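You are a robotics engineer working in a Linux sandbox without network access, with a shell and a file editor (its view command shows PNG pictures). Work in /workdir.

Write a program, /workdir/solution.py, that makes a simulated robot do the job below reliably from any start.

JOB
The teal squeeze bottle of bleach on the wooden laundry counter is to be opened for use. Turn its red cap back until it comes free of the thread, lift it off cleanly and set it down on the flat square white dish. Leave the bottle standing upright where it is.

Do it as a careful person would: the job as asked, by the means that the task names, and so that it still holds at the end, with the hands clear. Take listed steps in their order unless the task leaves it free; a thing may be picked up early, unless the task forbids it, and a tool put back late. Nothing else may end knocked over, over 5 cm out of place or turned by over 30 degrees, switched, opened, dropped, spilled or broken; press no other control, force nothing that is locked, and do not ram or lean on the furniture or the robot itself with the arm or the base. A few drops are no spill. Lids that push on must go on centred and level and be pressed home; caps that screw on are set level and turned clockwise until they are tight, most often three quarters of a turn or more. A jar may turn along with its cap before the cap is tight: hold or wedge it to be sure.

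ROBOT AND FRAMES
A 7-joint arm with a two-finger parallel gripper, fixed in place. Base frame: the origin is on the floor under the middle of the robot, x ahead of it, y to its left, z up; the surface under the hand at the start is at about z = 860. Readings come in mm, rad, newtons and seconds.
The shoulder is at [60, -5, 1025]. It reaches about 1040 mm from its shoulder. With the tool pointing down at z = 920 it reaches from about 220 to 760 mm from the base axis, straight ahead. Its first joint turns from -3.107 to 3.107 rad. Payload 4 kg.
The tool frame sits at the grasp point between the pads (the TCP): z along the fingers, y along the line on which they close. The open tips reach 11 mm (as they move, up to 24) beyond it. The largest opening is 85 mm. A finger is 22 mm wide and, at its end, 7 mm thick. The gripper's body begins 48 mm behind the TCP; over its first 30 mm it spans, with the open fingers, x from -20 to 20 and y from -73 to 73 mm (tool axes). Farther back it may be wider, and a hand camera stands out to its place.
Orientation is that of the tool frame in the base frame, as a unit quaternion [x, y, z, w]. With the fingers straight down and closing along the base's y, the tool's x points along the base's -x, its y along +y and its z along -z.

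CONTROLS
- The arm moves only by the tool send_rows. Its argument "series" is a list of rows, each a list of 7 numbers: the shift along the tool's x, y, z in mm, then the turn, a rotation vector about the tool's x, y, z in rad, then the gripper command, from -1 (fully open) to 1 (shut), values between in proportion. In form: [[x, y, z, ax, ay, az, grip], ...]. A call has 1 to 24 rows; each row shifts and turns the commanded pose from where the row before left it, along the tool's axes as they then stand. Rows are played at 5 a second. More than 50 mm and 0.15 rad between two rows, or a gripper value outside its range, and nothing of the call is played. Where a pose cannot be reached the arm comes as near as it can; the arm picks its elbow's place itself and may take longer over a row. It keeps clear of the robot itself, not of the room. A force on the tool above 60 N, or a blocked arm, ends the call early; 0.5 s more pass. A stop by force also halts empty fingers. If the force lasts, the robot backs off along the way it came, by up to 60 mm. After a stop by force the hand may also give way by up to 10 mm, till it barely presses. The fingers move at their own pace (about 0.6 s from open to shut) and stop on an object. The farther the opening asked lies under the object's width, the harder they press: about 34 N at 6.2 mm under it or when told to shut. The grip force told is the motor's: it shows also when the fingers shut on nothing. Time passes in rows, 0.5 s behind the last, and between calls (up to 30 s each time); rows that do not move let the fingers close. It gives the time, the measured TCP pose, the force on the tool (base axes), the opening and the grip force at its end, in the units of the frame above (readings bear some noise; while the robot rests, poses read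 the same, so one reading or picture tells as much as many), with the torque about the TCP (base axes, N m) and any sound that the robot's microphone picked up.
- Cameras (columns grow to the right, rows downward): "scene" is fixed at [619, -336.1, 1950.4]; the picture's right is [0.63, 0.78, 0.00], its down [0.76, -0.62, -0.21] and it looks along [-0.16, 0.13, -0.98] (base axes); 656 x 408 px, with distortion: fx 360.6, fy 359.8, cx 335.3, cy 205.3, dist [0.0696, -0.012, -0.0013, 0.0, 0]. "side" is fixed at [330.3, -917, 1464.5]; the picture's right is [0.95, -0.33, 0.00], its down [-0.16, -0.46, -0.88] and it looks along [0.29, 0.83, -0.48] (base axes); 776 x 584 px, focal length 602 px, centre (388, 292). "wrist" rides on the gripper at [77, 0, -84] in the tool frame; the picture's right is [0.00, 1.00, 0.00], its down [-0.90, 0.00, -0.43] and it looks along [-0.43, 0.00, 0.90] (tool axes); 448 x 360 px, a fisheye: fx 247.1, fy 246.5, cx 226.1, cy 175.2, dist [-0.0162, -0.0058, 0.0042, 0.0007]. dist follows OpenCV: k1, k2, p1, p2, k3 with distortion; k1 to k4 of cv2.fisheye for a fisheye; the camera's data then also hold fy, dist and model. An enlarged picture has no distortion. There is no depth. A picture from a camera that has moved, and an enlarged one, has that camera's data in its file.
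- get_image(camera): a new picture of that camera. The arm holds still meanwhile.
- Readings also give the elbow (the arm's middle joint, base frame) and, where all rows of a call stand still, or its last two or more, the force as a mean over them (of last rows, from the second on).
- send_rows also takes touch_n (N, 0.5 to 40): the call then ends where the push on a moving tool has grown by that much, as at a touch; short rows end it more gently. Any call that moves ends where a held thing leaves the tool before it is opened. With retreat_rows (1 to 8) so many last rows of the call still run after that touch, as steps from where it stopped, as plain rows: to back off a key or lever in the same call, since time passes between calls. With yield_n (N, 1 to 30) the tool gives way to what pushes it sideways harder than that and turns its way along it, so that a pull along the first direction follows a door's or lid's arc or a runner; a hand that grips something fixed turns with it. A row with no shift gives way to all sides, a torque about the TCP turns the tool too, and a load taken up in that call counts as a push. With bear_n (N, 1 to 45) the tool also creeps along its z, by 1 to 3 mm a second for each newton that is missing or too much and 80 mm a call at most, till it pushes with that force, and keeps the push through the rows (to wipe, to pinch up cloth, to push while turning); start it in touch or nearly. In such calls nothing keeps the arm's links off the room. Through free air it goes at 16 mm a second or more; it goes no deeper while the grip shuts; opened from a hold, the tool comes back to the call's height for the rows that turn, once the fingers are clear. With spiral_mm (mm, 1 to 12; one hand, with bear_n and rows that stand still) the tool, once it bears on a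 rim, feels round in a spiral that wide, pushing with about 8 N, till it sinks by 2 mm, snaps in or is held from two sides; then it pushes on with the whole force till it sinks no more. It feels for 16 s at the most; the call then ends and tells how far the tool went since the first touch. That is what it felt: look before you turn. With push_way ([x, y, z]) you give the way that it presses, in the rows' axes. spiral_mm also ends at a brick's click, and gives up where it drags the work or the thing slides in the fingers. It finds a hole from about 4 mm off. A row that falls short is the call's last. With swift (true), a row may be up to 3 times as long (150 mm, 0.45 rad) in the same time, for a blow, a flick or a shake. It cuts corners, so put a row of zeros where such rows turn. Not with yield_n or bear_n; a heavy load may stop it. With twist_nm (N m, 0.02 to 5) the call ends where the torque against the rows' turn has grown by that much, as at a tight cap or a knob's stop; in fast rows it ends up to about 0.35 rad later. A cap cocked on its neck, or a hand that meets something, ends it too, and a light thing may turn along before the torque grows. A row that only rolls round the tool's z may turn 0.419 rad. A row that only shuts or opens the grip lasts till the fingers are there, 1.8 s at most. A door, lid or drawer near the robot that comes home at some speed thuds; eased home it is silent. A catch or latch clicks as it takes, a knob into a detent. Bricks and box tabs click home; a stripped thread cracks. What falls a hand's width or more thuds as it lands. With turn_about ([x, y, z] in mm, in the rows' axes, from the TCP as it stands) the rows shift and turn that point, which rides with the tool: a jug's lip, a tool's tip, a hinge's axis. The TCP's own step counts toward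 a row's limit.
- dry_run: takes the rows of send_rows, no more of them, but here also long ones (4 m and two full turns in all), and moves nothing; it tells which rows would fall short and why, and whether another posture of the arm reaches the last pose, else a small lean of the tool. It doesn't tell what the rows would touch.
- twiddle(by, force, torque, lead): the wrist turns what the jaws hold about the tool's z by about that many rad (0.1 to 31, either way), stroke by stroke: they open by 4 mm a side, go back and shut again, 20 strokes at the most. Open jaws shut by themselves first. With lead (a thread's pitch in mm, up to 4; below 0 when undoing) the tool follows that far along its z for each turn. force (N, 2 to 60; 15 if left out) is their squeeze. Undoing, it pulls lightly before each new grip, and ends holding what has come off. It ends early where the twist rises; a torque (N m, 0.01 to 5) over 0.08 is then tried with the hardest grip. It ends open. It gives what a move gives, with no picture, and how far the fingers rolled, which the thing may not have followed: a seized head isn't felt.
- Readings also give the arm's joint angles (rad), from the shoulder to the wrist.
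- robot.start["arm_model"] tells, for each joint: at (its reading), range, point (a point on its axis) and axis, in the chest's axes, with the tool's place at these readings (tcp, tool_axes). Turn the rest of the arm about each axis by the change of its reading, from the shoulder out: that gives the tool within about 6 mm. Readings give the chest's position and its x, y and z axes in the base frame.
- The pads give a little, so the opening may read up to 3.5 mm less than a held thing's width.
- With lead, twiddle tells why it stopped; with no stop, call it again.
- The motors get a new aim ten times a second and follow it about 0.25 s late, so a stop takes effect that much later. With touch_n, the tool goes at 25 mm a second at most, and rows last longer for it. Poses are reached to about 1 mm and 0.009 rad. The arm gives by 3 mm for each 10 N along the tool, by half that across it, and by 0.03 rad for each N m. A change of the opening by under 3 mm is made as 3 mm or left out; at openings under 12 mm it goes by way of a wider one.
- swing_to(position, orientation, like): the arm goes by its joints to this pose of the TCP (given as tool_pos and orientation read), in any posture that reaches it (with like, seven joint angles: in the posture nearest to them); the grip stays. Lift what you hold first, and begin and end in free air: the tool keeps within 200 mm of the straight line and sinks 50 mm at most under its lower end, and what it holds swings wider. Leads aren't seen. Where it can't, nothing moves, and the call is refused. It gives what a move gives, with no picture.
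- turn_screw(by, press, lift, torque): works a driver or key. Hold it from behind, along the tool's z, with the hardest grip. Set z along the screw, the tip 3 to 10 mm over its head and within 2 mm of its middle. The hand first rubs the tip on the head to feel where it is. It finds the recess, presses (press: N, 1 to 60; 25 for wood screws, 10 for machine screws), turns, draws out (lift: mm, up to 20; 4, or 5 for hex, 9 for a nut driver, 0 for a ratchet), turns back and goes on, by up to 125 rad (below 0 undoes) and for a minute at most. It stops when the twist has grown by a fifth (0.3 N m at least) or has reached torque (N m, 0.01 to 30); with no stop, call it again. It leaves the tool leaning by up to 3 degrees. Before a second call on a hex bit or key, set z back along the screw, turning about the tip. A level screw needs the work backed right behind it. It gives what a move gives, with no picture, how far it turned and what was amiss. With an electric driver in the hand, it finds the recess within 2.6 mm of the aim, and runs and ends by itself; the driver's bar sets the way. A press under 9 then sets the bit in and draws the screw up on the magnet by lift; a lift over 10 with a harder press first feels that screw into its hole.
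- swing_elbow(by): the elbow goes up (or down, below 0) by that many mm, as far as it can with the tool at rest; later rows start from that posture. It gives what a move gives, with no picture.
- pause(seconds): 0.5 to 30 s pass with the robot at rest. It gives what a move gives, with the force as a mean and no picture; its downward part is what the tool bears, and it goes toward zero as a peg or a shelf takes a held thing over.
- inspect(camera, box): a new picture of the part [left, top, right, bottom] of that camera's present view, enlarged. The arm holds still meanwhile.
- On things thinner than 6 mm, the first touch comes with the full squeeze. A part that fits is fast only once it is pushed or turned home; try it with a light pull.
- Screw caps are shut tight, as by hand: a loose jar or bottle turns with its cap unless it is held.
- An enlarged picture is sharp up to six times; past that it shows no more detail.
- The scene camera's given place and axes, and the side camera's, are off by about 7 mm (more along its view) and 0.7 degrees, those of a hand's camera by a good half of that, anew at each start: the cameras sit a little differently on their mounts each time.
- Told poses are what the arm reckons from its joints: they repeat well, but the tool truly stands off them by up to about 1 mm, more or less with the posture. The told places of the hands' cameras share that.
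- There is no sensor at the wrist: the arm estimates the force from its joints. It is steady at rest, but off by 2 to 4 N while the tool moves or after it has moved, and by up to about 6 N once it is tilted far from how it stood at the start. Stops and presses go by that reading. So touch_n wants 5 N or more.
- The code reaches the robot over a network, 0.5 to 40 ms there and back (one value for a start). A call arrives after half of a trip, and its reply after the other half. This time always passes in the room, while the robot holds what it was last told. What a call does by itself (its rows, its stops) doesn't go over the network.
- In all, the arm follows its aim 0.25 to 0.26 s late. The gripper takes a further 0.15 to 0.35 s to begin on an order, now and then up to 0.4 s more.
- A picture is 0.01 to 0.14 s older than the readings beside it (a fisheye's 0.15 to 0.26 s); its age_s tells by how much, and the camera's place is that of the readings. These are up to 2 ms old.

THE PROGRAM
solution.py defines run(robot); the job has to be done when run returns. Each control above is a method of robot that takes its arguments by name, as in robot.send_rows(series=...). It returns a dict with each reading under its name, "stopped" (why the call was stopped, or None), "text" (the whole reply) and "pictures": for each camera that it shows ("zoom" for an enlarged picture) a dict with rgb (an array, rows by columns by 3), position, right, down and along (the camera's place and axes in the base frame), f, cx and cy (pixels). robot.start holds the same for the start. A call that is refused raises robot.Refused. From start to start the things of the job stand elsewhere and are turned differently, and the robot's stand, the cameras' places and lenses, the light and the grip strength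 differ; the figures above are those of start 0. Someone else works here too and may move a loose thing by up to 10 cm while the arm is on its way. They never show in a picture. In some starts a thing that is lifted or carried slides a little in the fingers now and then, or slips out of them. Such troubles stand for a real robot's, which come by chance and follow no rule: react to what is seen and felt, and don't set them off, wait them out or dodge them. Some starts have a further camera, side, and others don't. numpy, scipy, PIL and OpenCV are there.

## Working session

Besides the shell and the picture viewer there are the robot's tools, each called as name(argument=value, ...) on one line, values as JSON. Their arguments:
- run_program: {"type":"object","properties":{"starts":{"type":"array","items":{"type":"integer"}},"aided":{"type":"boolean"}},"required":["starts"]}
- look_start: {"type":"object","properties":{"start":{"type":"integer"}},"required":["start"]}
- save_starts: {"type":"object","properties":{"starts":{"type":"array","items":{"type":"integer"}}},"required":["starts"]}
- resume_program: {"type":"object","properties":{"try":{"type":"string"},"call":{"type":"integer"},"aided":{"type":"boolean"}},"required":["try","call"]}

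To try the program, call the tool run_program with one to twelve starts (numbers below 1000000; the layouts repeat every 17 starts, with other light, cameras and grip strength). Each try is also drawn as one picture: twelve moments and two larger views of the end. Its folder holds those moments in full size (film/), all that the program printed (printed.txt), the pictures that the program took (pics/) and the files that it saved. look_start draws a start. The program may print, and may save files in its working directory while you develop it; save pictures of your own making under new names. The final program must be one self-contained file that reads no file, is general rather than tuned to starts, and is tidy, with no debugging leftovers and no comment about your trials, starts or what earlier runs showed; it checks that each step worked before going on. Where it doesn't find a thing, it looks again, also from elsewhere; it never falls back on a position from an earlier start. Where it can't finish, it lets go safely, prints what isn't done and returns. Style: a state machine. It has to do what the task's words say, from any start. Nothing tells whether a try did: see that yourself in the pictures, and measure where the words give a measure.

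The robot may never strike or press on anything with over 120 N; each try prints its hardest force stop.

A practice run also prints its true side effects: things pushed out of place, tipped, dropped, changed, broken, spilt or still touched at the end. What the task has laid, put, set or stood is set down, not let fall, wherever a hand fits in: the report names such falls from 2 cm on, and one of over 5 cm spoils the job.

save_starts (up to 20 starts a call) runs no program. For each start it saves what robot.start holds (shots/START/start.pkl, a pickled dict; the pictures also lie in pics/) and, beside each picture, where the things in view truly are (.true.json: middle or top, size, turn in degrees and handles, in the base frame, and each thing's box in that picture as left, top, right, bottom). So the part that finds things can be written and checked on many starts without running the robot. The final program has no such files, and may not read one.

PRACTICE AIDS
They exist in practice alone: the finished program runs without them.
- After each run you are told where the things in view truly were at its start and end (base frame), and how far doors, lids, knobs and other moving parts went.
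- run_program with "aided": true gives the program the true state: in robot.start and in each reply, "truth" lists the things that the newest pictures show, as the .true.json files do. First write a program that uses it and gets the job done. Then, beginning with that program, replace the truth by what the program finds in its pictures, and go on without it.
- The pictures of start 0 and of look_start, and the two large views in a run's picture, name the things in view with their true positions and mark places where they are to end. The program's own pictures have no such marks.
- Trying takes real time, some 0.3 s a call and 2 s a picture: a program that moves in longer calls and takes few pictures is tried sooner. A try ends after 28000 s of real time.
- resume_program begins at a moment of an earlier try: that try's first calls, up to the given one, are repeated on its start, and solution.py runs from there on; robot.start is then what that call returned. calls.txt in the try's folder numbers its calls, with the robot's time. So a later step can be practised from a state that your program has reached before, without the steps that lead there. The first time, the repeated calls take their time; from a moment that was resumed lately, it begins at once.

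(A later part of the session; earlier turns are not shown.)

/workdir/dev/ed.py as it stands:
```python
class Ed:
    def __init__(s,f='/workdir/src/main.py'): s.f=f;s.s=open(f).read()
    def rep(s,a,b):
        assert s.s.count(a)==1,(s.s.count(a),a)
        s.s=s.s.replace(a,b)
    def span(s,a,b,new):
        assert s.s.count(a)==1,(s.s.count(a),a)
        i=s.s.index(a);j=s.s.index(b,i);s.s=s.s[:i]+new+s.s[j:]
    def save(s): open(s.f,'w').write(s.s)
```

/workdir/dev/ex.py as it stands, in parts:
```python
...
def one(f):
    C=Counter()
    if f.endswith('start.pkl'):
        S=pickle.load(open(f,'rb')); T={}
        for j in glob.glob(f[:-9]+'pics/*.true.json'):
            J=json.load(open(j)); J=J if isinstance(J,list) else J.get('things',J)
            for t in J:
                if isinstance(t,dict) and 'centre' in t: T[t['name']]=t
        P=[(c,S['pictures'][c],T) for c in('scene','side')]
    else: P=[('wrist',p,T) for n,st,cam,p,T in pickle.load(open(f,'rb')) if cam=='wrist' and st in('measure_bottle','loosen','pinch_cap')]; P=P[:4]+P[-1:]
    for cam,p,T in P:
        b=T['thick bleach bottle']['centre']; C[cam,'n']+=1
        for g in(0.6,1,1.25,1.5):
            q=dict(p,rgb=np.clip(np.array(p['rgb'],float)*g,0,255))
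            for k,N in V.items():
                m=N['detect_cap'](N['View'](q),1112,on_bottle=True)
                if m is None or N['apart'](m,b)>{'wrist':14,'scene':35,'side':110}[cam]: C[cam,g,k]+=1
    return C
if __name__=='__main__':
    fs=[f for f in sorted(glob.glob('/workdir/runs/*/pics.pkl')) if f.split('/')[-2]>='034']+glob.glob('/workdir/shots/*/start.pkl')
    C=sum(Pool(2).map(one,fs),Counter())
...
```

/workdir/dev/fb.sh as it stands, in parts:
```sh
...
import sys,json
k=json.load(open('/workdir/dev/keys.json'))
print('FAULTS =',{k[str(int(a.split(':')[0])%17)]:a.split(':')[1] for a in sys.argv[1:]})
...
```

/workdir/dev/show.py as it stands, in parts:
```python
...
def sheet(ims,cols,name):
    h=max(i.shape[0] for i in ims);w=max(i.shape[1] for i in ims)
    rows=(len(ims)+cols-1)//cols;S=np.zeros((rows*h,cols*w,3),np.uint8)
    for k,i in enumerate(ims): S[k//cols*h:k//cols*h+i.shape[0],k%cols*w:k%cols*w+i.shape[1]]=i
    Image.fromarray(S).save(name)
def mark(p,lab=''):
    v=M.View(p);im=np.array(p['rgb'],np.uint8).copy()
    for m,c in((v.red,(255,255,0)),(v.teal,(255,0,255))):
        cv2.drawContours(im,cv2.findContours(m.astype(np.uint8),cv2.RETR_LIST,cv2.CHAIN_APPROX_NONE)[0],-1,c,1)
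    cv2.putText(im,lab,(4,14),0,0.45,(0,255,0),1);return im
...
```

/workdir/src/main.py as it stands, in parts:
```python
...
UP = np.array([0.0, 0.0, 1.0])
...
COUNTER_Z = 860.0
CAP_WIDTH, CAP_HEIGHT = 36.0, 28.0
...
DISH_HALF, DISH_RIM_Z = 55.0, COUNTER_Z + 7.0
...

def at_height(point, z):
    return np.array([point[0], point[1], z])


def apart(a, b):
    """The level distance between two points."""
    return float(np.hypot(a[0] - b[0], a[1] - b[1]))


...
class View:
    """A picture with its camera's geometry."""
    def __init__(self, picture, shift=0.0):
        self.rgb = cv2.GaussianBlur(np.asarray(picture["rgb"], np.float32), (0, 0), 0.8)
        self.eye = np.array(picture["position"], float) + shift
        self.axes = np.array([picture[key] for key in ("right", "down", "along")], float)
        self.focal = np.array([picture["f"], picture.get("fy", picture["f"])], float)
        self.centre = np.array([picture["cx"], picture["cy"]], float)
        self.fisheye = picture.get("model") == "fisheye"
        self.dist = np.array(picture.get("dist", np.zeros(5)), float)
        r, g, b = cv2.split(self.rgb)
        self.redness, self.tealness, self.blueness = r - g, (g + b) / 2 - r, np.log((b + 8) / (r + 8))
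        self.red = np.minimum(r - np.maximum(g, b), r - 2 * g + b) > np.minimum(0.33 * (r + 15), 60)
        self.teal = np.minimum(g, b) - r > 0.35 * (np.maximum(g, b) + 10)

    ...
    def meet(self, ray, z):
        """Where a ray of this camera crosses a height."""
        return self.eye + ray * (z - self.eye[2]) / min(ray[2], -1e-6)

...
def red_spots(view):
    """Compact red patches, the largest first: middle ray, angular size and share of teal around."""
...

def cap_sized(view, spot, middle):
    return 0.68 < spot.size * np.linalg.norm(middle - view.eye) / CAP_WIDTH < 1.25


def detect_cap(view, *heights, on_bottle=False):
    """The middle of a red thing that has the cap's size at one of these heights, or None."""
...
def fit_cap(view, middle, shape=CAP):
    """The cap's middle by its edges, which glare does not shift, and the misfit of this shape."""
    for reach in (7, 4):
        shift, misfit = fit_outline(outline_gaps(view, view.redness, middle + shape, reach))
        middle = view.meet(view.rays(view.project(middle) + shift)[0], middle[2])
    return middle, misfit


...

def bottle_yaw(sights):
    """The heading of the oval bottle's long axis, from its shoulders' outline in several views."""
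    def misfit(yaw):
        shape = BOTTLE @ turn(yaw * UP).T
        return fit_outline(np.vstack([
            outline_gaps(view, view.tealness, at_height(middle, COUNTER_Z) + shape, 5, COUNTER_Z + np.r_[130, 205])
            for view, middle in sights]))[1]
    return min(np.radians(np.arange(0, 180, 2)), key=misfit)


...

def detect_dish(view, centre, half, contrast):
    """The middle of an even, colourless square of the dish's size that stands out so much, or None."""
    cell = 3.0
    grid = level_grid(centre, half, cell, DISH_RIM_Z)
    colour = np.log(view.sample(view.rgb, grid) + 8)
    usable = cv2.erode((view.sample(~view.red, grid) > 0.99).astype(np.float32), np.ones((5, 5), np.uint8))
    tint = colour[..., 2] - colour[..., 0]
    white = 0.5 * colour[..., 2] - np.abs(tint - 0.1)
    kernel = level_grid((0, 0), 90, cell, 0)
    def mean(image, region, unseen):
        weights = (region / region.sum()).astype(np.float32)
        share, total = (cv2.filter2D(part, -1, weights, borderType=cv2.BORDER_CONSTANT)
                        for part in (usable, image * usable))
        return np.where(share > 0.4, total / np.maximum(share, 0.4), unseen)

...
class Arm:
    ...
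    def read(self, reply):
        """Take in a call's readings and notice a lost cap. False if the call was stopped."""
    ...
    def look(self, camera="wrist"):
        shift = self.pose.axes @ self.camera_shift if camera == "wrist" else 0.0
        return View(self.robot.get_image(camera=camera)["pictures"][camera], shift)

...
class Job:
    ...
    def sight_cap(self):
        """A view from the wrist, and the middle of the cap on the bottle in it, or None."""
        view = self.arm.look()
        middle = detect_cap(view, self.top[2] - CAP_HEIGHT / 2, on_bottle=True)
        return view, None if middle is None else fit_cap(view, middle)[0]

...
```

run_program(starts=[1700,3401,5102,6803,8504,10205,11906,13607,15308,17009,18710,20411])

```text
start 1700: the program ran to its end; ended at 252 s after 115 calls; force stops 0; side effects: none; picture: runs/052_start1700/film.png
truly, at the start (base frame, mm): thick bleach bottle middle [744.0, -331.0, 991.0], turned -45.0 degrees; tablet dish middle [322.0, -342.0, 864.0], turned 3.0 degrees; spin dryer crank middle [599.0, -304.0, 1013.0], turned to 0.0 degrees (shut 0.0, open 360.0); spin dryer lid middle [577.0, -502.0, 1014.0], turned to -0.0 degrees (shut 0.0, open 95.0)
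truly, at the end (base frame, mm): thick bleach bottle middle [744.0, -330.0, 991.0], turned -43.0 degrees; tablet dish middle [322.0, -342.0, 864.0], turned 3.0 degrees; lid middle [320.0, -346.0, 878.0], turned -86.0 degrees; spin dryer crank middle [599.0, -304.0, 1013.0], turned to 0.0 degrees (shut 0.0, open 360.0); spin dryer lid middle [577.0, -502.0, 1014.0], turned to -0.0 degrees (shut 0.0, open 95.0); spin dryer basket middle [581.0, -502.0, 932.0], turned to 0.0 degrees (shut 0.0, open 360.0)
truly, parts that move: spin dryer crank turns from 0 (shut) to 360 (open) degrees: 0 at the start, 0 to 0 on the way, 0 at the end; spin dryer lid turns from 0 (shut) to 95 (open) degrees: -0 at the start, -0 to -0 on the way, -0 at the end; spin dryer basket turns from 0 (shut) to 360 (open) degrees: 0 at the start, 0 to 0 on the way, 0 at the end; hand spa dial turns from 0 (shut) to 120 (open) degrees: 0 at the start, 0 to 0 on the way, 0 at the end
Done: the cap lies on the dish and the bottle stands open in its place.

start 3401: the program ran to its end; ended at 250 s after 115 calls; force stops 0; side effects: none; picture: runs/052_start3401/film.png
truly, at the start (base frame, mm): thick bleach bottle middle [626.0, 413.0, 991.0], turned 60.0 degrees; tablet dish middle [474.0, 170.0, 864.0], turned -10.0 degrees; hand spa dial middle [306.0, 440.0, 897.0], turned to 0.0 degrees (shut 0.0, open 120.0); lid middle [626.0, 413.0, 1112.0], turned 60.0 degrees; spin dryer crank middle [640.0, 267.0, 1013.0], turned to 0.0 degrees (shut 0.0, open 360.0)
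truly, at the end (base frame, mm): thick bleach bottle middle [625.0, 414.0, 991.0], turned 64.0 degrees; tablet dish middle [474.0, 170.0, 864.0], turned -10.0 degrees; spin dryer crank middle [640.0, 267.0, 1013.0], turned to 0.0 degrees (shut 0.0, open 360.0); lid middle [474.0, 169.0, 878.0], turned 30.0 degrees; spin dryer lid middle [782.0, 127.0, 1014.0], turned to -0.0 degrees (shut 0.0, open 95.0); spin dryer basket middle [784.0, 130.0, 932.0], turned to 0.0 degrees (shut 0.0, open 360.0); hand spa dial middle [306.0, 440.0, 897.0], turned to 0.0 degrees (shut 0.0, open 120.0); hand spa middle [407.0, 473.0, 915.0], turned -44.0 degrees
truly, parts that move: hand spa dial turns from 0 (shut) to 120 (open) degrees: 0 at the start, 0 to 0 on the way, 0 at the end; spin dryer crank turns from 0 (shut) to 360 (open) degrees: 0 at the start, 0 to 0 on the way, 0 at the end; spin dryer lid turns from 0 (shut) to 95 (open) degrees: -0 at the start, -0 to -0 on the way, -0 at the end; spin dryer basket turns from 0 (shut) to 360 (open) degrees: 0 at the start, 0 to 0 on the way, 0 at the end
Done: the cap lies on the dish and the bottle stands open in its place.

start 5102: the program ran to its end; ended at 256 s after 116 calls; force stops 0; side effects: none; picture: runs/052_start5102/film.png
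truly, at the start (base frame, mm): thick bleach bottle middle [392.0, -769.0, 991.0], turned 59.0 degrees; tablet dish middle [74.0, -543.0, 864.0], turned -19.0 degrees; spin dryer crank middle [300.0, -627.0, 1013.0], turned to 0.0 degrees (shut 0.0, open 360.0)
truly, at the end (base frame, mm): thick bleach bottle middle [393.0, -768.0, 991.0], turned 62.0 degrees; tablet dish middle [74.0, -543.0, 864.0], turned -19.0 degrees; lid middle [76.0, -543.0, 878.0], turned 25.0 degrees; spin dryer crank middle [300.0, -627.0, 1013.0], turned to 0.0 degrees (shut 0.0, open 360.0); spin dryer lid middle [163.0, -772.0, 1014.0], turned to -0.0 degrees (shut 0.0, open 95.0); spin dryer basket middle [166.0, -774.0, 932.0], turned to 0.0 degrees (shut 0.0, open 360.0)
truly, parts that move: spin dryer crank turns from 0 (shut) to 360 (open) degrees: 0 at the start, 0 to 0 on the way, 0 at the end; spin dryer lid turns from 0 (shut) to 95 (open) degrees: -0 at the start, -0 to -0 on the way, -0 at the end; spin dryer basket turns from 0 (shut) to 360 (open) degrees: 0 at the start, 0 to 0 on the way, 0 at the end; hand spa dial turns from 0 (shut) to 120 (open) degrees: 0 at the start, 0 to 0 on the way, 0 at the end
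Done: the cap lies on the dish and the bottle stands open in its place.

start 6803: the program ran to its end; ended at 260 s after 123 calls; force stops 0; side effects: none; picture: runs/052_start6803/film.png
truly, at the start (base frame, mm): thick bleach bottle middle [841.0, 290.0, 991.0], turned -69.0 degrees; tablet dish middle [601.0, 109.0, 864.0], turned 83.0 degrees; hand spa dial middle [404.0, 451.0, 897.0], turned to 0.0 degrees (shut 0.0, open 120.0)
truly, at the end (base frame, mm): thick bleach bottle middle [840.0, 291.0, 991.0], turned -65.0 degrees; tablet dish middle [601.0, 109.0, 864.0], turned 83.0 degrees; spin dryer crank middle [716.0, 243.0, 1013.0], turned to 0.0 degrees (shut 0.0, open 360.0); lid middle [604.0, 108.0, 878.0], turned -96.0 degrees; spin dryer lid middle [841.0, 88.0, 1014.0], turned to -0.0 degrees (shut 0.0, open 95.0); spin dryer basket middle [845.0, 90.0, 932.0], turned to 0.0 degrees (shut 0.0, open 360.0)
truly, parts that move: hand spa dial turns from 0 (shut) to 120 (open) degrees: 0 at the start, 0 to 0 on the way, 0 at the end; spin dryer crank turns from 0 (shut) to 360 (open) degrees: 0 at the start, 0 to 0 on the way, 0 at the end; spin dryer lid turns from 0 (shut) to 95 (open) degrees: -0 at the start, -0 to -0 on the way, -0 at the end; spin dryer basket turns from 0 (shut) to 360 (open) degrees: 0 at the start, 0 to 0 on the way, 0 at the end
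Done: the cap lies on the dish and the bottle stands open in its place.

start 8504: the program ran to its end; ended at 256 s after 116 calls; force stops 0; side effects: none; picture: runs/052_start8504/film.png
truly, at the start (base frame, mm): thick bleach bottle middle [732.0, 341.0, 991.0], turned 74.0 degrees; tablet dish middle [525.0, 58.0, 864.0], turned -116.0 degrees; hand spa dial middle [370.0, 428.0, 897.0], turned to 0.0 degrees (shut 0.0, open 120.0); hand spa middle [473.0, 446.0, 915.0], turned -52.0 degrees; lid middle [732.0, 341.0, 1112.0], turned 74.0 degrees; spin dryer crank middle [676.0, 209.0, 1013.0], turned to 0.0 degrees (shut 0.0, open 360.0)
truly, at the end (base frame, mm): thick bleach bottle middle [731.0, 342.0, 991.0], turned 77.0 degrees; tablet dish middle [525.0, 58.0, 864.0], turned -116.0 degrees; spin dryer crank middle [676.0, 209.0, 1013.0], turned to 0.0 degrees (shut 0.0, open 360.0); lid middle [527.0, 57.0, 878.0], turned 36.0 degrees; spin dryer lid middle [796.0, 50.0, 1014.0], turned to -0.0 degrees (shut 0.0, open 95.0); spin dryer basket middle [799.0, 53.0, 932.0], turned to 0.0 degrees (shut 0.0, open 360.0)
truly, parts that move: hand spa dial turns from 0 (shut) to 120 (open) degrees: 0 at the start, 0 to 0 on the way, 0 at the end; spin dryer crank turns from 0 (shut) to 360 (open) degrees: 0 at the start, 0 to 0 on the way, 0 at the end; spin dryer lid turns from 0 (shut) to 95 (open) degrees: -0 at the start, -0 to -0 on the way, -0 at the end; spin dryer basket turns from 0 (shut) to 360 (open) degrees: 0 at the start, 0 to 0 on the way, 0 at the end
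Done: the cap lies on the dish and the bottle stands open in its place.

start 10205: the program ran to its end; ended at 188 s after 88 calls; force stops 0; side effects: none; picture: runs/052_start10205/film.png
truly, at the start (base frame, mm): thick bleach bottle middle [524.0, -137.0, 991.0], turned 99.0 degrees; tablet dish middle [410.0, -297.0, 864.0], turned 93.0 degrees; lid middle [524.0, -137.0, 1112.0], turned 99.0 degrees; hand spa dial middle [572.0, 141.0, 897.0], turned to 0.0 degrees (shut 0.0, open 120.0); spin dryer crank middle [705.0, -211.0, 1013.0], turned to 0.0 degrees (shut 0.0, open 360.0)
truly, at the end (base frame, mm): thick bleach bottle middle [524.0, -136.0, 991.0], turned 100.0 degrees; tablet dish middle [410.0, -297.0, 864.0], turned 93.0 degrees; lid middle [410.0, -301.0, 878.0], turned -110.0 degrees; spin dryer crank middle [705.0, -211.0, 1013.0], turned to 0.0 degrees (shut 0.0, open 360.0); spin dryer lid middle [716.0, -410.0, 1014.0], turned to -0.0 degrees (shut 0.0, open 95.0); spin dryer basket middle [720.0, -410.0, 932.0], turned to 0.0 degrees (shut 0.0, open 360.0)
truly, parts that move: hand spa dial turns from 0 (shut) to 120 (open) degrees: 0 at the start, 0 to 0 on the way, 0 at the end; spin dryer crank turns from 0 (shut) to 360 (open) degrees: 0 at the start, 0 to 0 on the way, 0 at the end; spin dryer lid turns from 0 (shut) to 95 (open) degrees: -0 at the start, -0 to -0 on the way, -0 at the end; spin dryer basket turns from 0 (shut) to 360 (open) degrees: 0 at the start, 0 to 0 on the way, 0 at the end
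Done: the cap lies on the dish and the bottle stands open in its place.

start 11906: the program ran to its end; ended at 186 s after 86 calls; force stops 0; side effects: none; picture: runs/052_start11906/film.png
truly, at the start (base frame, mm): thick bleach bottle middle [521.0, 177.0, 991.0], turned 91.0 degrees; tablet dish middle [316.0, 228.0, 864.0], turned -146.0 degrees; lid middle [521.0, 177.0, 1112.0], turned 91.0 degrees
truly, at the end (base frame, mm): thick bleach bottle middle [521.0, 178.0, 991.0], turned 94.0 degrees; tablet dish middle [316.0, 228.0, 864.0], turned -146.0 degrees; lid middle [317.0, 229.0, 878.0], turned 63.0 degrees; hand spa dial middle [299.0, 485.0, 897.0], turned to 0.0 degrees (shut 0.0, open 120.0); spin dryer crank middle [639.0, 325.0, 1013.0], turned to 0.0 degrees (shut 0.0, open 360.0)
truly, parts that move: spin dryer crank turns from 0 (shut) to 360 (open) degrees: 0 at the start, 0 to 0 on the way, 0 at the end; spin dryer lid turns from 0 (shut) to 95 (open) degrees: -0 at the start, -0 to -0 on the way, -0 at the end; spin dryer basket turns from 0 (shut) to 360 (open) degrees: 0 at the start, 0 to 0 on the way, 0 at the end; hand spa dial turns from 0 (shut) to 120 (open) degrees: 0 at the start, 0 to 0 on the way, 0 at the end; laundry cupboard right door turns from 0 (shut) to 95 (open) degrees: 0 at the start, 0 to 0 on the way, 0 at the end
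Done: the cap lies on the dish and the bottle stands open in its place.

start 13607: the program ran to its end; ended at 267 s after 124 calls; force stops 0; side effects: none; picture: runs/052_start13607/film.png
truly, at the start (base frame, mm): thick bleach bottle middle [577.0, 374.0, 991.0], turned -127.0 degrees; tablet dish middle [234.0, 300.0, 864.0], turned -86.0 degrees; lid middle [577.0, 374.0, 1112.0], turned -127.0 degrees; hand spa dial middle [326.0, 432.0, 897.0], turned to 0.0 degrees (shut 0.0, open 120.0); hand spa middle [428.0, 456.0, 915.0], turned -48.0 degrees; hand spa plug middle [560.0, 669.0, 1090.0], turned -48.0 degrees; spin dryer crank middle [645.0, 233.0, 1013.0], turned to 0.0 degrees (shut 0.0, open 360.0)
truly, at the end (base frame, mm): thick bleach bottle middle [576.0, 374.0, 991.0], turned -125.0 degrees; tablet dish middle [234.0, 300.0, 864.0], turned -86.0 degrees; lid middle [233.0, 304.0, 878.0], turned -15.0 degrees; hand spa dial middle [326.0, 432.0, 897.0], turned to 0.0 degrees (shut 0.0, open 120.0); hand spa middle [428.0, 456.0, 915.0], turned -48.0 degrees; bath thermometer middle [65.0, 467.0, 868.0], turned -43.0 degrees
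truly, parts that move: hand spa dial turns from 0 (shut) to 120 (open) degrees: 0 at the start, 0 to 0 on the way, 0 at the end; spin dryer crank turns from 0 (shut) to 360 (open) degrees: 0 at the start, 0 to 0 on the way, 0 at the end; spin dryer lid turns from 0 (shut) to 95 (open) degrees: -0 at the start, -0 to -0 on the way, -0 at the end; spin dryer basket turns from 0 (shut) to 360 (open) degrees: 0 at the start, 0 to 0 on the way, 0 at the end; thermometer button slides from 0 (shut) to 3 (open) mm: -0 at the start, -0 to -0 on the way, -0 at the end
Done: the cap lies on the dish and the bottle stands open in its place.

start 15308: the program ran to its end; ended at 257 s after 116 calls; force stops 0; side effects: none; picture: runs/052_start15308/film.png
truly, at the start (base frame, mm): thick bleach bottle middle [662.0, 431.0, 991.0], turned 99.0 degrees; tablet dish middle [425.0, 114.0, 864.0], turned 28.0 degrees; spin dryer crank middle [648.0, 232.0, 1013.0], turned to 0.0 degrees (shut 0.0, open 360.0)
truly, at the end (base frame, mm): thick bleach bottle middle [659.0, 433.0, 991.0], turned 107.0 degrees; tablet dish middle [425.0, 114.0, 864.0], turned 28.0 degrees; lid middle [428.0, 114.0, 878.0], turned 63.0 degrees; spin dryer crank middle [648.0, 232.0, 1013.0], turned to 0.0 degrees (shut 0.0, open 360.0); spin dryer lid middle [778.0, 81.0, 1014.0], turned to -0.0 degrees (shut 0.0, open 95.0); hand spa dial middle [329.0, 430.0, 897.0], turned to 0.0 degrees (shut 0.0, open 120.0)
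truly, parts that move: spin dryer crank turns from 0 (shut) to 360 (open) degrees: 0 at the start, 0 to 0 on the way, 0 at the end; hand spa dial turns from 0 (shut) to 120 (open) degrees: 0 at the start, 0 to 0 on the way, 0 at the end; spin dryer lid turns from 0 (shut) to 95 (open) degrees: -0 at the start, -0 to -0 on the way, -0 at the end; spin dryer basket turns from 0 (shut) to 360 (open) degrees: 0 at the start, 0 to 0 on the way, 0 at the end; laundry cupboard right door turns from 0 (shut) to 95 (open) degrees: 0 at the start, 0 to 0 on the way, 0 at the end
Done: the cap lies on the dish and the bottle stands open in its place.

start 17009: the program ran to its end; ended at 386 s after 242 calls; force stops 0; side effects: none; picture: runs/052_start17009/film.png
truly, at the start (base frame, mm): thick bleach bottle middle [655.0, 453.0, 991.0], turned 65.0 degrees; tablet dish middle [491.0, 28.0, 864.0], turned -18.0 degrees; spin dryer crank middle [624.0, 300.0, 1013.0], turned to 0.0 degrees (shut 0.0, open 360.0)
truly, at the end (base frame, mm): thick bleach bottle middle [655.0, 453.0, 991.0], turned 66.0 degrees; tablet dish middle [491.0, 28.0, 864.0], turned -18.0 degrees; lid middle [655.0, 453.0, 1115.0], turned 97.0 degrees; spin dryer crank middle [624.0, 300.0, 1013.0], turned to 0.0 degrees (shut 0.0, open 360.0); hand spa plug middle [517.0, 731.0, 1090.0], turned -45.0 degrees; spin dryer lid middle [761.0, 156.0, 1014.0], turned to -0.0 degrees (shut 0.0, open 95.0); hand spa middle [396.0, 512.0, 915.0], turned -45.0 degrees; spin dryer basket middle [764.0, 159.0, 932.0], turned to 0.0 degrees (shut 0.0, open 360.0); hand spa cord middle [504.0, 703.0, 927.0]; hand spa dial middle [295.0, 482.0, 897.0], turned to 0.0 degrees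 (shut 0.0, open 120.0)
truly, parts that move: spin dryer crank turns from 0 (shut) to 360 (open) degrees: 0 at the start, 0 to 0 on the way, 0 at the end; spin dryer lid turns from 0 (shut) to 95 (open) degrees: -0 at the start, -0 to -0 on the way, -0 at the end; spin dryer basket turns from 0 (shut) to 360 (open) degrees: 0 at the start, 0 to 0 on the way, 0 at the end; hand spa dial turns from 0 (shut) to 120 (open) degrees: 0 at the start, 0 to 0 on the way, 0 at the end
Not done: unscrewing the cap, lifting it off and setting it on the dish (the step 'find_bottle' keeps failing).

start 18710: the program ran to its end; ended at 199 s after 95 calls; force stops 0; side effects: none; picture: runs/052_start18710/film.png
truly, at the start (base frame, mm): thick bleach bottle middle [318.0, 382.0, 991.0], turned -56.0 degrees; tablet dish middle [79.0, 340.0, 864.0], turned -51.0 degrees; lid middle [318.0, 382.0, 1112.0], turned -56.0 degrees; spin dryer crank middle [293.0, 619.0, 1013.0], turned to 0.0 degrees (shut 0.0, open 360.0)
truly, at the end (base frame, mm): thick bleach bottle middle [318.0, 383.0, 991.0], turned -55.0 degrees; tablet dish middle [79.0, 340.0, 864.0], turned -51.0 degrees; lid middle [79.0, 340.0, 878.0], turned -84.0 degrees; hand spa dial middle [-71.0, 524.0, 897.0], turned to 0.0 degrees (shut 0.0, open 120.0); spin dryer crank middle [293.0, 619.0, 1013.0], turned to 0.0 degrees (shut 0.0, open 360.0); hand spa middle [-18.0, 615.0, 915.0], turned -2.0 degrees
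truly, parts that move: spin dryer crank turns from 0 (shut) to 360 (open) degrees: 0 at the start, 0 to 0 on the way, 0 at the end; spin dryer lid turns from 0 (shut) to 95 (open) degrees: -0 at the start, -0 to -0 on the way, -0 at the end; spin dryer basket turns from 0 (shut) to 360 (open) degrees: 0 at the start, 0 to 0 on the way, 0 at the end; hand spa dial turns from 0 (shut) to 120 (open) degrees: 0 at the start, 0 to 0 on the way, 0 at the end; laundry cupboard right door turns from 0 (shut) to 95 (open) degrees: 0 at the start, 0 to 0 on the way, 0 at the end
Done: the cap lies on the dish and the bottle stands open in its place.

start 20411: the program ran to its end; ended at 188 s after 88 calls; force stops 0; side effects: none; picture: runs/052_start20411/film.png
truly, at the start (base frame, mm): thick bleach bottle middle [428.0, 304.0, 991.0], turned 148.0 degrees; tablet dish middle [269.0, 328.0, 864.0], turned -72.0 degrees; lid middle [428.0, 304.0, 1112.0], turned 148.0 degrees; spin dryer crank middle [603.0, 398.0, 1013.0], turned to 0.0 degrees (shut 0.0, open 360.0); hand spa dial middle [257.0, 544.0, 897.0], turned to 0.0 degrees (shut 0.0, open 120.0); hand spa middle [354.0, 584.0, 915.0], turned -39.0 degrees
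truly, at the end (base frame, mm): thick bleach bottle middle [428.0, 305.0, 991.0], turned 149.0 degrees; tablet dish middle [269.0, 328.0, 864.0], turned -72.0 degrees; lid middle [270.0, 332.0, 878.0], turned -70.0 degrees; hand spa dial middle [257.0, 544.0, 897.0], turned to 0.0 degrees (shut 0.0, open 120.0); spin dryer crank middle [603.0, 398.0, 1013.0], turned to 0.0 degrees (shut 0.0, open 360.0); hand spa middle [354.0, 584.0, 915.0], turned -39.0 degrees
truly, parts that move: spin dryer crank turns from 0 (shut) to 360 (open) degrees: 0 at the start, 0 to 0 on the way, 0 at the end; hand spa dial turns from 0 (shut) to 120 (open) degrees: 0 at the start, 0 to 0 on the way, 0 at the end; spin dryer lid turns from 0 (shut) to 95 (open) degrees: -0 at the start, -0 to -0 on the way, -0 at the end; spin dryer basket turns from 0 (shut) to 360 (open) degrees: 0 at the start, 0 to 0 on the way, 0 at the end; thermometer button slides from 0 (shut) to 3 (open) mm: -0 at the start, -0 to -0 on the way, -0 at the end; laundry cupboard right door turns from 0 (shut) to 95 (open) degrees: 0 at the start, 0 to 0 on the way, 0 at the end
Done: the cap lies on the dish and the bottle stands open in its place.
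```

run_program(starts=[22112,23813,25514,27215,28916])

```text
start 22112: the program ran to its end; ended at 270 s after 124 calls; force stops 0; side effects: none; picture: runs/053_start22112/film.png
truly, at the start (base frame, mm): thick bleach bottle middle [748.0, 297.0, 991.0], turned -112.0 degrees; tablet dish middle [474.0, 59.0, 864.0], turned -124.0 degrees; spin dryer crank middle [594.0, 268.0, 1013.0], turned to 0.0 degrees (shut 0.0, open 360.0); spin dryer lid middle [728.0, 121.0, 1014.0], turned to -0.0 degrees (shut 0.0, open 95.0)
truly, at the end (base frame, mm): thick bleach bottle middle [748.0, 297.0, 991.0], turned -110.0 degrees; tablet dish middle [474.0, 59.0, 864.0], turned -124.0 degrees; lid middle [477.0, 54.0, 878.0], turned -152.0 degrees; spin dryer crank middle [594.0, 268.0, 1013.0], turned to 0.0 degrees (shut 0.0, open 360.0); spin dryer lid middle [728.0, 121.0, 1014.0], turned to -0.0 degrees (shut 0.0, open 95.0); spin dryer basket middle [731.0, 123.0, 932.0], turned to 0.0 degrees (shut 0.0, open 360.0)
truly, parts that move: spin dryer crank turns from 0 (shut) to 360 (open) degrees: 0 at the start, 0 to 0 on the way, 0 at the end; spin dryer lid turns from 0 (shut) to 95 (open) degrees: -0 at the start, -0 to -0 on the way, -0 at the end; spin dryer basket turns from 0 (shut) to 360 (open) degrees: 0 at the start, 0 to 0 on the way, 0 at the end; hand spa dial turns from 0 (shut) to 120 (open) degrees: 0 at the start, 0 to 0 on the way, 0 at the end
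Done: the cap lies on the dish and the bottle stands open in its place.

start 23813: the program ran to its end; ended at 247 s after 115 calls; force stops 0; side effects: none; picture: runs/053_start23813/film.png
truly, at the start (base frame, mm): thick bleach bottle middle [570.0, -445.0, 991.0], turned -126.0 degrees; tablet dish middle [378.0, -195.0, 864.0], turned 52.0 degrees; spin dryer crank middle [464.0, -378.0, 1013.0], turned to 0.0 degrees (shut 0.0, open 360.0); lid middle [570.0, -445.0, 1112.0], turned -126.0 degrees; spin dryer lid middle [328.0, -523.0, 1014.0], turned to -0.0 degrees (shut 0.0, open 95.0); spin dryer basket middle [331.0, -526.0, 932.0], turned to 0.0 degrees (shut 0.0, open 360.0)
truly, at the end (base frame, mm): thick bleach bottle middle [570.0, -444.0, 991.0], turned -125.0 degrees; tablet dish middle [378.0, -195.0, 864.0], turned 52.0 degrees; spin dryer crank middle [464.0, -378.0, 1013.0], turned to 0.0 degrees (shut 0.0, open 360.0); lid middle [381.0, -196.0, 878.0], turned -132.0 degrees; spin dryer lid middle [328.0, -523.0, 1014.0], turned to -0.0 degrees (shut 0.0, open 95.0); hand spa dial middle [628.0, -39.0, 897.0], turned to 0.0 degrees (shut 0.0, open 120.0); spin dryer basket middle [331.0, -526.0, 932.0], turned to 0.0 degrees (shut 0.0, open 360.0); hand spa middle [663.0, -138.0, 915.0], turned -132.0 degrees
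truly, parts that move: spin dryer crank turns from 0 (shut) to 360 (open) degrees: 0 at the start, 0 to 0 on the way, 0 at the end; spin dryer lid turns from 0 (shut) to 95 (open) degrees: -0 at the start, -0 to -0 on the way, -0 at the end; spin dryer basket turns from 0 (shut) to 360 (open) degrees: 0 at the start, 0 to 0 on the way, 0 at the end; hand spa dial turns from 0 (shut) to 120 (open) degrees: 0 at the start, 0 to 0 on the way, 0 at the end
Done: the cap lies on the dish and the bottle stands open in its place.

start 25514: the program ran to its end; ended at 191 s after 87 calls; force stops 0; side effects: none; picture: runs/053_start25514/film.png
truly, at the start (base frame, mm): thick bleach bottle middle [460.0, 302.0, 991.0], turned -119.0 degrees; tablet dish middle [501.0, 68.0, 864.0], turned -124.0 degrees; lid middle [460.0, 302.0, 1112.0], turned -119.0 degrees
truly, at the end (base frame, mm): thick bleach bottle middle [460.0, 302.0, 991.0], turned -119.0 degrees; tablet dish middle [501.0, 68.0, 864.0], turned -124.0 degrees; lid middle [497.0, 66.0, 878.0], turned 33.0 degrees; spin dryer crank middle [630.0, 314.0, 1013.0], turned to 0.0 degrees (shut 0.0, open 360.0); spin dryer lid middle [777.0, 180.0, 1014.0], turned to -0.0 degrees (shut 0.0, open 95.0); spin dryer basket middle [780.0, 183.0, 932.0], turned to 0.0 degrees (shut 0.0, open 360.0)
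truly, parts that move: spin dryer crank turns from 0 (shut) to 360 (open) degrees: 0 at the start, 0 to 0 on the way, 0 at the end; hand spa dial turns from 0 (shut) to 120 (open) degrees: 0 at the start, 0 to 0 on the way, 0 at the end; spin dryer lid turns from 0 (shut) to 95 (open) degrees: -0 at the start, -0 to -0 on the way, -0 at the end; spin dryer basket turns from 0 (shut) to 360 (open) degrees: 0 at the start, 0 to 0 on the way, 0 at the end
Done: the cap lies on the dish and the bottle stands open in its place.

start 27215: the program ran to its end; ended at 188 s after 87 calls; force stops 0; side effects: none; picture: runs/053_start27215/film.png
truly, at the start (base frame, mm): thick bleach bottle middle [484.0, 282.0, 991.0], turned 129.0 degrees; tablet dish middle [506.0, 117.0, 864.0], turned 125.0 degrees; lid middle [484.0, 282.0, 1112.0], turned 129.0 degrees; spin dryer crank middle [647.0, 222.0, 1013.0], turned to 0.0 degrees (shut 0.0, open 360.0)
truly, at the end (base frame, mm): thick bleach bottle middle [483.0, 283.0, 991.0], turned 130.0 degrees; tablet dish middle [506.0, 117.0, 864.0], turned 125.0 degrees; spin dryer crank middle [647.0, 222.0, 1013.0], turned to 0.0 degrees (shut 0.0, open 360.0); lid middle [507.0, 118.0, 878.0], turned -78.0 degrees; spin dryer lid middle [767.0, 63.0, 1014.0], turned to -0.0 degrees (shut 0.0, open 95.0); spin dryer basket middle [770.0, 66.0, 932.0], turned to 0.0 degrees (shut 0.0, open 360.0)
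truly, parts that move: spin dryer crank turns from 0 (shut) to 360 (open) degrees: 0 at the start, 0 to 0 on the way, 0 at the end; hand spa dial turns from 0 (shut) to 120 (open) degrees: 0 at the start, 0 to 0 on the way, 0 at the end; spin dryer lid turns from 0 (shut) to 95 (open) degrees: -0 at the start, -0 to -0 on the way, -0 at the end; spin dryer basket turns from 0 (shut) to 360 (open) degrees: 0 at the start, 0 to 0 on the way, 0 at the end
Done: the cap lies on the dish and the bottle stands open in its place.

start 28916: the program ran to its end; ended at 190 s after 89 calls; force stops 0; side effects: none; picture: runs/053_start28916/film.png
truly, at the start (base frame, mm): thick bleach bottle middle [381.0, 222.0, 991.0], turned 46.0 degrees; tablet dish middle [569.0, 30.0, 864.0], turned 138.0 degrees; lid middle [381.0, 222.0, 1112.0], turned 46.0 degrees; spin dryer crank middle [637.0, 287.0, 1013.0], turned to 0.0 degrees (shut 0.0, open 360.0); spin dryer lid middle [773.0, 141.0, 1014.0], turned to -0.0 degrees (shut 0.0, open 95.0)
truly, at the end (base frame, mm): thick bleach bottle middle [381.0, 222.0, 991.0], turned 47.0 degrees; tablet dish middle [569.0, 30.0, 864.0], turned 138.0 degrees; lid middle [569.0, 29.0, 878.0], turned -170.0 degrees; spin dryer lid middle [773.0, 141.0, 1014.0], turned to -0.0 degrees (shut 0.0, open 95.0); spin dryer crank middle [637.0, 287.0, 1013.0], turned to 0.0 degrees (shut 0.0, open 360.0); spin dryer basket middle [776.0, 144.0, 932.0], turned to 0.0 degrees (shut 0.0, open 360.0)
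truly, parts that move: spin dryer crank turns from 0 (shut) to 360 (open) degrees: 0 at the start, 0 to 0 on the way, 0 at the end; spin dryer lid turns from 0 (shut) to 95 (open) degrees: -0 at the start, -0 to -0 on the way, -0 at the end; hand spa dial turns from 0 (shut) to 120 (open) degrees: 0 at the start, 0 to 0 on the way, 0 at the end; spin dryer basket turns from 0 (shut) to 360 (open) degrees: 0 at the start, 0 to 0 on the way, 0 at the end; laundry top drawer slides from 0 (shut) to 380 (open) mm: 0 at the start, 0 to 0 on the way, 0 at the end
Done: the cap lies on the dish and the bottle stands open in its place.
```

```bash
cd /workdir && cp src/main.py dev/main_v6.py && cat > dev/up.py <<'P'
import glob,json,numpy as np
from PIL import Image
def load(run):
    o=[]
    for p in sorted(glob.glob(f'/workdir/runs/{run}/pics/*.png')):
        J=json.load(open(p[:-4]+'.json')); J['rgb']=np.array(Image.open(p).convert('RGB')); o.append((p.split('/')[-1][:-4],J))
    return o
P
python - <<'P'
import sys,numpy as np
sys.path[:0]=['dev','src']; import up,show,main as M
np.set_printoptions(precision=1,suppress=True)
P=up.load('052_start17009'); print([k for k in P[5][1]])
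for n,p in P[3:26]:
    v=M.View(p); m=M.detect_cap(v,1114,on_bottle=True)
    print(n,m,None if m is None else M.fit_cap(v,m)[0][:2],[(round(float(s.size*np.linalg.norm(v.meet(s.ray,1114)-v.eye)/36),2),round(float(s.teal),3)) for s in M.red_spots(v)[:2]])
show.sheet([show.mark(p,n) for n,p in P[12:18] if 'wrist' in n][:3],3,'/tmp/s.png')
P
```

```text
['position', 'right', 'down', 'along', 'f', 'cx', 'cy', 'fy', 'dist', 'model', 'age_s', 'rgb']
001_scene [ 648.1  450.1 1114. ] [648.1 449. ] [(0.88, 0.256)]
005_wrist [ 654.4  455.5 1114. ] [653.7 453.6] [(0.88, 0.132)]
007_wrist [ 655.8  456.1 1114. ] [654.6 455.1] [(0.89, 0.18)]
010_wrist [ 657.8  455.1 1114. ] [655.7 455. ] [(0.89, 0.166)]
016_wrist [ 653.1  453.7 1114. ] [653.1 453.9] [(1.0, 0.12)]
050_wrist [ 653.5  456.3 1114. ] [653.3 454.4] [(0.9, 0.076)]
052_wrist [ 655.5  456.1 1114. ] [654.3 455.1] [(0.91, 0.179)]
055_wrist [ 657.8  454.8 1114. ] [655.8 454.9] [(0.91, 0.163)]
060_wrist [ 652.9  453.2 1114. ] [653.3 453.8] [(1.0, 0.123)]
112_wrist [ 654.1  456.9 1114. ] [653.7 455. ] [(0.91, 0.073)]
114_wrist [ 656.2  456.6 1114. ] [655.1 455.7] [(0.92, 0.185)]
117_wrist [ 658.2  455.2 1114. ] [656.2 455.3] [(0.92, 0.167)]
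120_wrist None None [(0.91, 0.032)]
121_scene None None []
122_side [ 671.5  431.6 1114. ] [670.8 432.6] [(0.9, 0.124)]
128_wrist [ 653.7  457.  1114. ] [653.6 455.6] [(0.94, 0.075)]
131_wrist [ 655.7  457.5 1114. ] [655.2 456.1] [(0.93, 0.198)]
133_wrist [ 658.2  456.3 1114. ] [656.2 455.7] [(0.91, 0.189)]
135_wrist [ 653.8  457.7 1114. ] [653.4 455.6] [(0.91, 0.063)]
137_wrist [ 656.1  456.5 1114. ] [655.1 455.6] [(0.92, 0.18)]
139_wrist [ 658.3  455.3 1114. ] [656.1 455.5] [(0.92, 0.166)]
144_wrist None None [(0.91, 0.025)]
145_scene None None []
```

View /tmp/s.png

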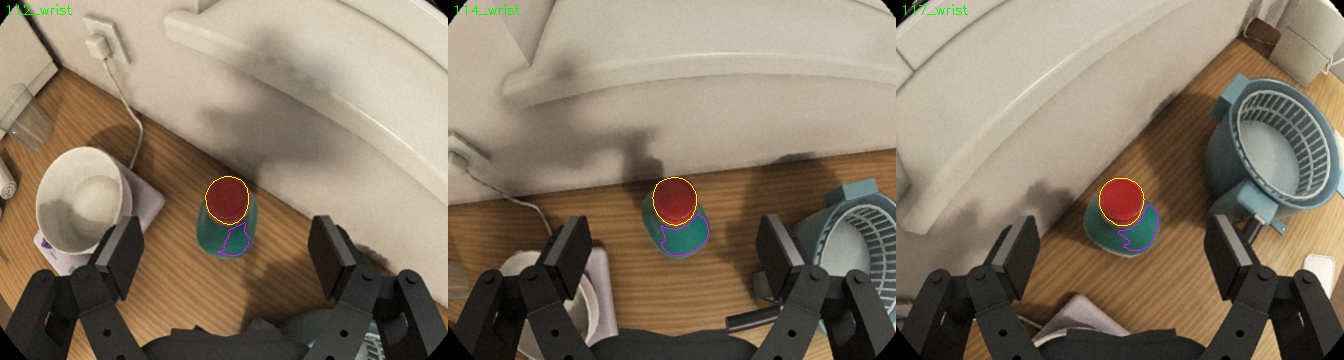

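```bash
cd /workdir && cat > dev/ex2.py <<'P'
import sys,glob,pickle,json,numpy as np,cv2
sys.path[:0]=['/workdir/dev']; import up
from multiprocessing import Pool
from collections import Counter
cv2.setNumThreads(1)
src=open('/workdir/dev/main_v6.py').read()
V={}
for k,(a,t) in enumerate(((.33,.35),(.33,.2),(.28,.2),(.24,.2),(.2,.2))):
    V[k]={}; exec(src.replace('0.33 * (r + 15)',f'{a} * (r + 15)').replace('0.35 * (np.maximum',f'{t} * (np.maximum'),V[k])
M=V[0]
def truth(s):
    for j in glob.glob(f'/workdir/shots/{s%17}/pics/*.true.json'):
        J=json.load(open(j)); J=J if isinstance(J,list) else J.get('things',J)
        for t in J:
            if isinstance(t,dict) and t.get('name')=='thick bleach bottle': return np.array(t['centre'])
D={'as is':lambda x:x,'haze':lambda x:.85*x+22,'dull':lambda x:.7*x+.3*x.mean(2,keepdims=True),'warm':lambda x:x*[1.12,1,.92],'magenta':lambda x:x*[1.08,.94,1.02],'cool':lambda x:x*[.88,1,1.1],'dark':lambda x:.55*x,'bright':lambda x:1.4*x}
def one(f):
    C=Counter()
    if f.endswith('start.pkl'):
        S=pickle.load(open(f,'rb')); b=truth(int(f.split('/')[-2])); P=[(c,S['pictures'][c]) for c in('scene','side')]
    else:
        r=f.split('/')[-1]; b=truth(int(r.split('start')[1])); P=[]
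        for n,p in up.load(r)[4:]:
            if 'scene' in n: break
            if 'wrist' in n: P.append(('wrist',p))
        P=P[-5:]
    for cam,p in P:
        C[cam,'n']+=1
        if cam=='wrist': v=M['View'](p); ref=M['fit_cap'](v,M['detect_cap'](v,1114))[0]
        for g,fn in D.items():
            q=dict(p,rgb=np.clip(fn(np.array(p['rgb'],float)),0,255))
            for k,N in V.items():
                v=N['View'](q); m=N['detect_cap'](v,1114,on_bottle=cam!='wrist')
                if cam=='wrist': bad=m is None or N['apart'](N['fit_cap'](v,m)[0],ref)>1.2
                else: bad=m is None or N['apart'](m,b)>{'scene':35,'side':110}[cam]
                C[cam,g,k]+=int(bad)
    return C
if __name__=='__main__':
    fs=[f for f in glob.glob('/workdir/runs/0*_start*') if f.split('/')[-1]>='047']+glob.glob('/workdir/shots/*/start.pkl')
    C=sum(Pool(2).map(one,fs),Counter())
    for cam in('wrist','scene','side'):
        print(cam,C[cam,'n'],*[f"{g}:{'/'.join(str(C[cam,g,k]) for k in V)}" for g in D])
P
time python dev/ex2.py
```

```text
wrist 205 as is:0/0/0/0/0 haze:2/2/1/0/0 dull:1/1/1/0/0 warm:1/1/1/0/1 magenta:0/0/0/0/19 cool:1/1/0/0/0 dark:1/1/0/0/0 bright:3/3/2/1/1
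scene 137 as is:0/0/0/0/0 haze:1/1/1/1/0 dull:1/1/1/1/1 warm:1/1/1/1/0 magenta:0/0/0/0/7 cool:1/1/1/1/1 dark:1/1/1/0/0 bright:1/1/1/1/1
side 137 as is:0/0/0/0/0 haze:18/0/0/0/0 dull:12/0/0/0/0 warm:6/0/0/0/0 magenta:0/0/0/0/18 cool:0/0/0/0/0 dark:1/0/0/0/0 bright:0/0/0/0/0
real	1m4.983s
user	1m48.876s
sys	0m6.980s
```

```bash
cd /workdir && python - <<'P'
import sys; sys.path.insert(0,'dev')
from ed import Ed
e=Ed()
e.rep('0.33 * (r + 15)','0.26 * (r + 15)')
e.rep('0.35 * (np.maximum(g, b) + 10)','0.2 * (np.maximum(g, b) + 10)')
e.rep('''def cross_sight_cap(first, second):''','''def cap_near(view, place, leeway):
    """The middle of a red thing of the cap's size at a place's height and that near to it, or None."""
    for spot in red_spots(view):
        middle = view.meet(spot.ray, place[2])
        if cap_sized(view, spot, middle) and apart(middle, place) < leeway:
            return middle
    return None


def cross_sight_cap(first, second):''')
e.rep('''        view, middle = self.sight_cap()
        if middle is None or apart(middle, self.top) > 14:''','''        view, middle = self.sight_cap(14)
        if middle is None:''')
e.rep('''                view, middle = self.sight_cap()
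                if middle is None or apart(middle, self.top) > 70:''','''                view, middle = self.sight_cap(70)
                if middle is None:''')
e.rep('''        middle = self.sight_cap()[1]
        if middle is None or apart(middle, self.top) > 11:''','''        if self.sight_cap(11)[1] is None:''')
e.rep('def sight_cap(self):','def sight_cap(self, leeway):')
e.rep('detect_cap(view, self.top[2] - CAP_HEIGHT / 2, on_bottle=True)','cap_near(view, self.top - CAP_HEIGHT / 2 * UP, leeway)')
e.rep('''        seen = detect_cap(self.arm.look(), middle[2])
        if seen is None or apart(seen, middle) > 30:''','''        seen = cap_near(self.arm.look(), middle, 30)
        if seen is None:''')
e.rep('''        dish, cap = detect_dish(view, self.dish, 240, 0.14), detect_cap(view, DISH_RIM_Z + 11)
        if cap is None or apart(cap, self.dish if dish is None else dish) > DISH_HALF - CAP_WIDTH / 2 - 4:''','''        dish = detect_dish(view, self.dish, 240, 0.14)
        on_dish = at_height(self.dish if dish is None else dish, DISH_FLOOR_Z + CAP_HEIGHT / 2)
        if cap_near(view, on_dish, DISH_HALF - CAP_WIDTH / 2 - 4) is None:''')
e.rep('DISH_HALF, DISH_RIM_Z = 55.0, COUNTER_Z + 7.0','DISH_HALF, DISH_FLOOR_Z, DISH_RIM_Z = 55.0, COUNTER_Z + 4.0, COUNTER_Z + 7.0')
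e.save()
P
cat > dev/ex3.py <<'P'
import sys,glob,re,numpy as np,cv2
sys.path[:0]=['/workdir/dev']; import up
from ex2 import D,truth
import json
from multiprocessing import Pool
cv2.setNumThreads(1)
N={}; exec(re.sub(r"(return grid.reshape\(-1, 3\)\[score.argmax\(\)\]) if .*",r"\1, score.max()",open('/workdir/src/main.py').read()),N)
def dish(s):
    for j in glob.glob(f'/workdir/shots/{s%17}/pics/*.true.json'):
        J=json.load(open(j)); J=J if isinstance(J,list) else J.get('things',J)
        for t in J:
            if isinstance(t,dict) and t.get('name')=='tablet dish': return np.array(t['centre'])
def one(f):
    r=f.split('/')[-1]; s=int(r.split('start')[1]); W=[p for n,p in up.load(r) if 'wrist' in n][1:]; d=dish(s); b=N['at_height'](truth(s),1112); o={}
    for g,fn in D.items():
        V=lambda p:N['View'](dict(p,rgb=np.clip(fn(np.array(p['rgb'],float)),0,255)))
        y=N['bottle_yaw']([(v,N['fit_cap'](v,N['cap_near'](v,b,70))[0]) for v in map(V,W[:3])])
        if g=='as is': y0=y
        o[g,'yaw']=-abs(np.degrees((y-y0+np.pi/2)%np.pi-np.pi/2))
        if s==17009: continue
        for k,p,h in(('aim',W[-3],240),('set',W[-2],110)):
            m,sc=N['detect_dish'](V(p),d,h,0); o[g,k]=sc if N['apart'](m,d)<20 else -9
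        o[g,'ver']=-float(N['cap_near'](V(W[-1]),N['at_height'](d,878),33) is None)
        o[g,'false']=-sum(N['cap_sized'](v,sp,v.meet(sp.ray,z)) and N['apart'](v.meet(sp.ray,878),d)>40 for v in [V(W[-1])] for sp in N['red_spots'](v) for z in(876,960,1040,1110))
    return o
if __name__=='__main__':
    R=Pool(2).map(one,[f for f in glob.glob('/workdir/runs/0*_start*') if f.split('/')[-1]>='047'])
    for k in('yaw','aim','set','ver','false'):
        print(k,*[f"{g}:{[round(float(x),2) for x in sorted(o[g,k] for o in R if (g,k) in o)[:3]]}" for g in D])
P
time python dev/ex3.py
```

```text
multiprocessing.pool.RemoteTraceback: 
"""
Traceback (most recent call last):
  File "/workdir/dev/ex3.py", line 17, in one
    y=N['bottle_yaw']([(v,N['fit_cap'](v,N['cap_near'](v,b,70))[0]) for v in map(V,W[:3])])
                          ~~~~~~~~~~~~^^^^^^^^^^^^^^^^^^^^^^^^^
  File "<string>", line 249, in fit_cap
TypeError: unsupported operand type(s) for +: 'NoneType' and 'float'
"""

The above exception was the direct cause of the following exception:

Traceback (most recent call last):
  File "/workdir/dev/ex3.py", line 27, in <module>
    R=Pool(2).map(one,[f for f in glob.glob('/workdir/runs/0*_start*') if f.split('/')[-1]>='047'])
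TypeError: unsupported operand type(s) for +: 'NoneType' and 'float'

real	3m9.868s
user	5m49.519s
sys	0m1.509s
```

```bash
cd /workdir && cat > dev/ex4.py <<'P'
import sys,glob,numpy as np
sys.path[:0]=['/workdir/dev','/workdir/src']; import up,show,main as M
from ex2 import D,truth
ims=[];tot=0
for f in sorted(glob.glob('/workdir/runs/0*_start*')):
    r=f.split('/')[-1]
    if r<'047': continue
    b=M.at_height(truth(int(r.split('start')[1])),1113)
    for n,p in up.load(r)[4:]:
        if 'scene' in n: break
        if 'wrist' not in n: continue
        bad=[]
        for g,fn in D.items():
            q=dict(p,rgb=np.clip(fn(np.array(p['rgb'],float)),0,255)); v=M.View(q); tot+=1
            if M.cap_near(v,b,11) is None:
                if not bad: ims.append(show.mark(q,f'{r} {n} {g}')[100:300,120:330]); ims.append(q['rgb'].astype(np.uint8)[100:300,120:330])
                bad.append(g)
        if bad: print(r,n,bad)
print(tot)
if ims: show.sheet(ims[:12],6,'/tmp/s.png')
P
python dev/ex4.py
```

```text
047_start103 111_wrist ['as is', 'haze', 'magenta', 'dark', 'bright']
047_start103 114_wrist ['as is', 'haze', 'dull', 'warm', 'magenta', 'cool', 'dark', 'bright']
047_start105 007_wrist ['haze']
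047_start105 010_wrist ['as is', 'haze', 'dull', 'warm', 'magenta', 'cool', 'dark', 'bright']
047_start105 049_wrist ['as is', 'haze', 'dull', 'warm', 'magenta', 'cool', 'dark', 'bright']
047_start105 054_wrist ['as is', 'haze', 'dull', 'warm', 'magenta', 'cool', 'dark', 'bright']
047_start105 109_wrist ['as is', 'haze', 'dull', 'warm', 'magenta', 'cool', 'dark', 'bright']
047_start105 111_wrist ['as is', 'haze', 'dull', 'warm', 'magenta', 'cool', 'dark', 'bright']
047_start105 113_wrist ['as is', 'haze', 'dull', 'warm', 'magenta', 'cool', 'dark', 'bright']
047_start111 049_wrist ['as is', 'haze', 'dull', 'warm', 'magenta', 'cool', 'dark', 'bright']
047_start111 051_wrist ['dull', 'magenta', 'cool', 'bright']
047_start111 109_wrist ['as is', 'haze', 'dull', 'warm', 'magenta', 'cool', 'dark', 'bright']
047_start111 111_wrist ['as is', 'haze', 'dull', 'warm', 'magenta', 'cool', 'dark', 'bright']
047_start111 113_wrist ['as is', 'haze', 'dull', 'warm', 'magenta', 'cool', 'dark', 'bright']
048_start31337 005_wrist ['bright']
048_start31337 043_wrist ['bright']
052_start5102 049_wrist ['haze']
052_start5102 112_wrist ['haze']
053_start22112 005_wrist ['cool']
053_start22112 007_wrist ['cool']
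053_start22112 058_wrist ['cool']
053_start22112 118_wrist ['cool']
4224
```

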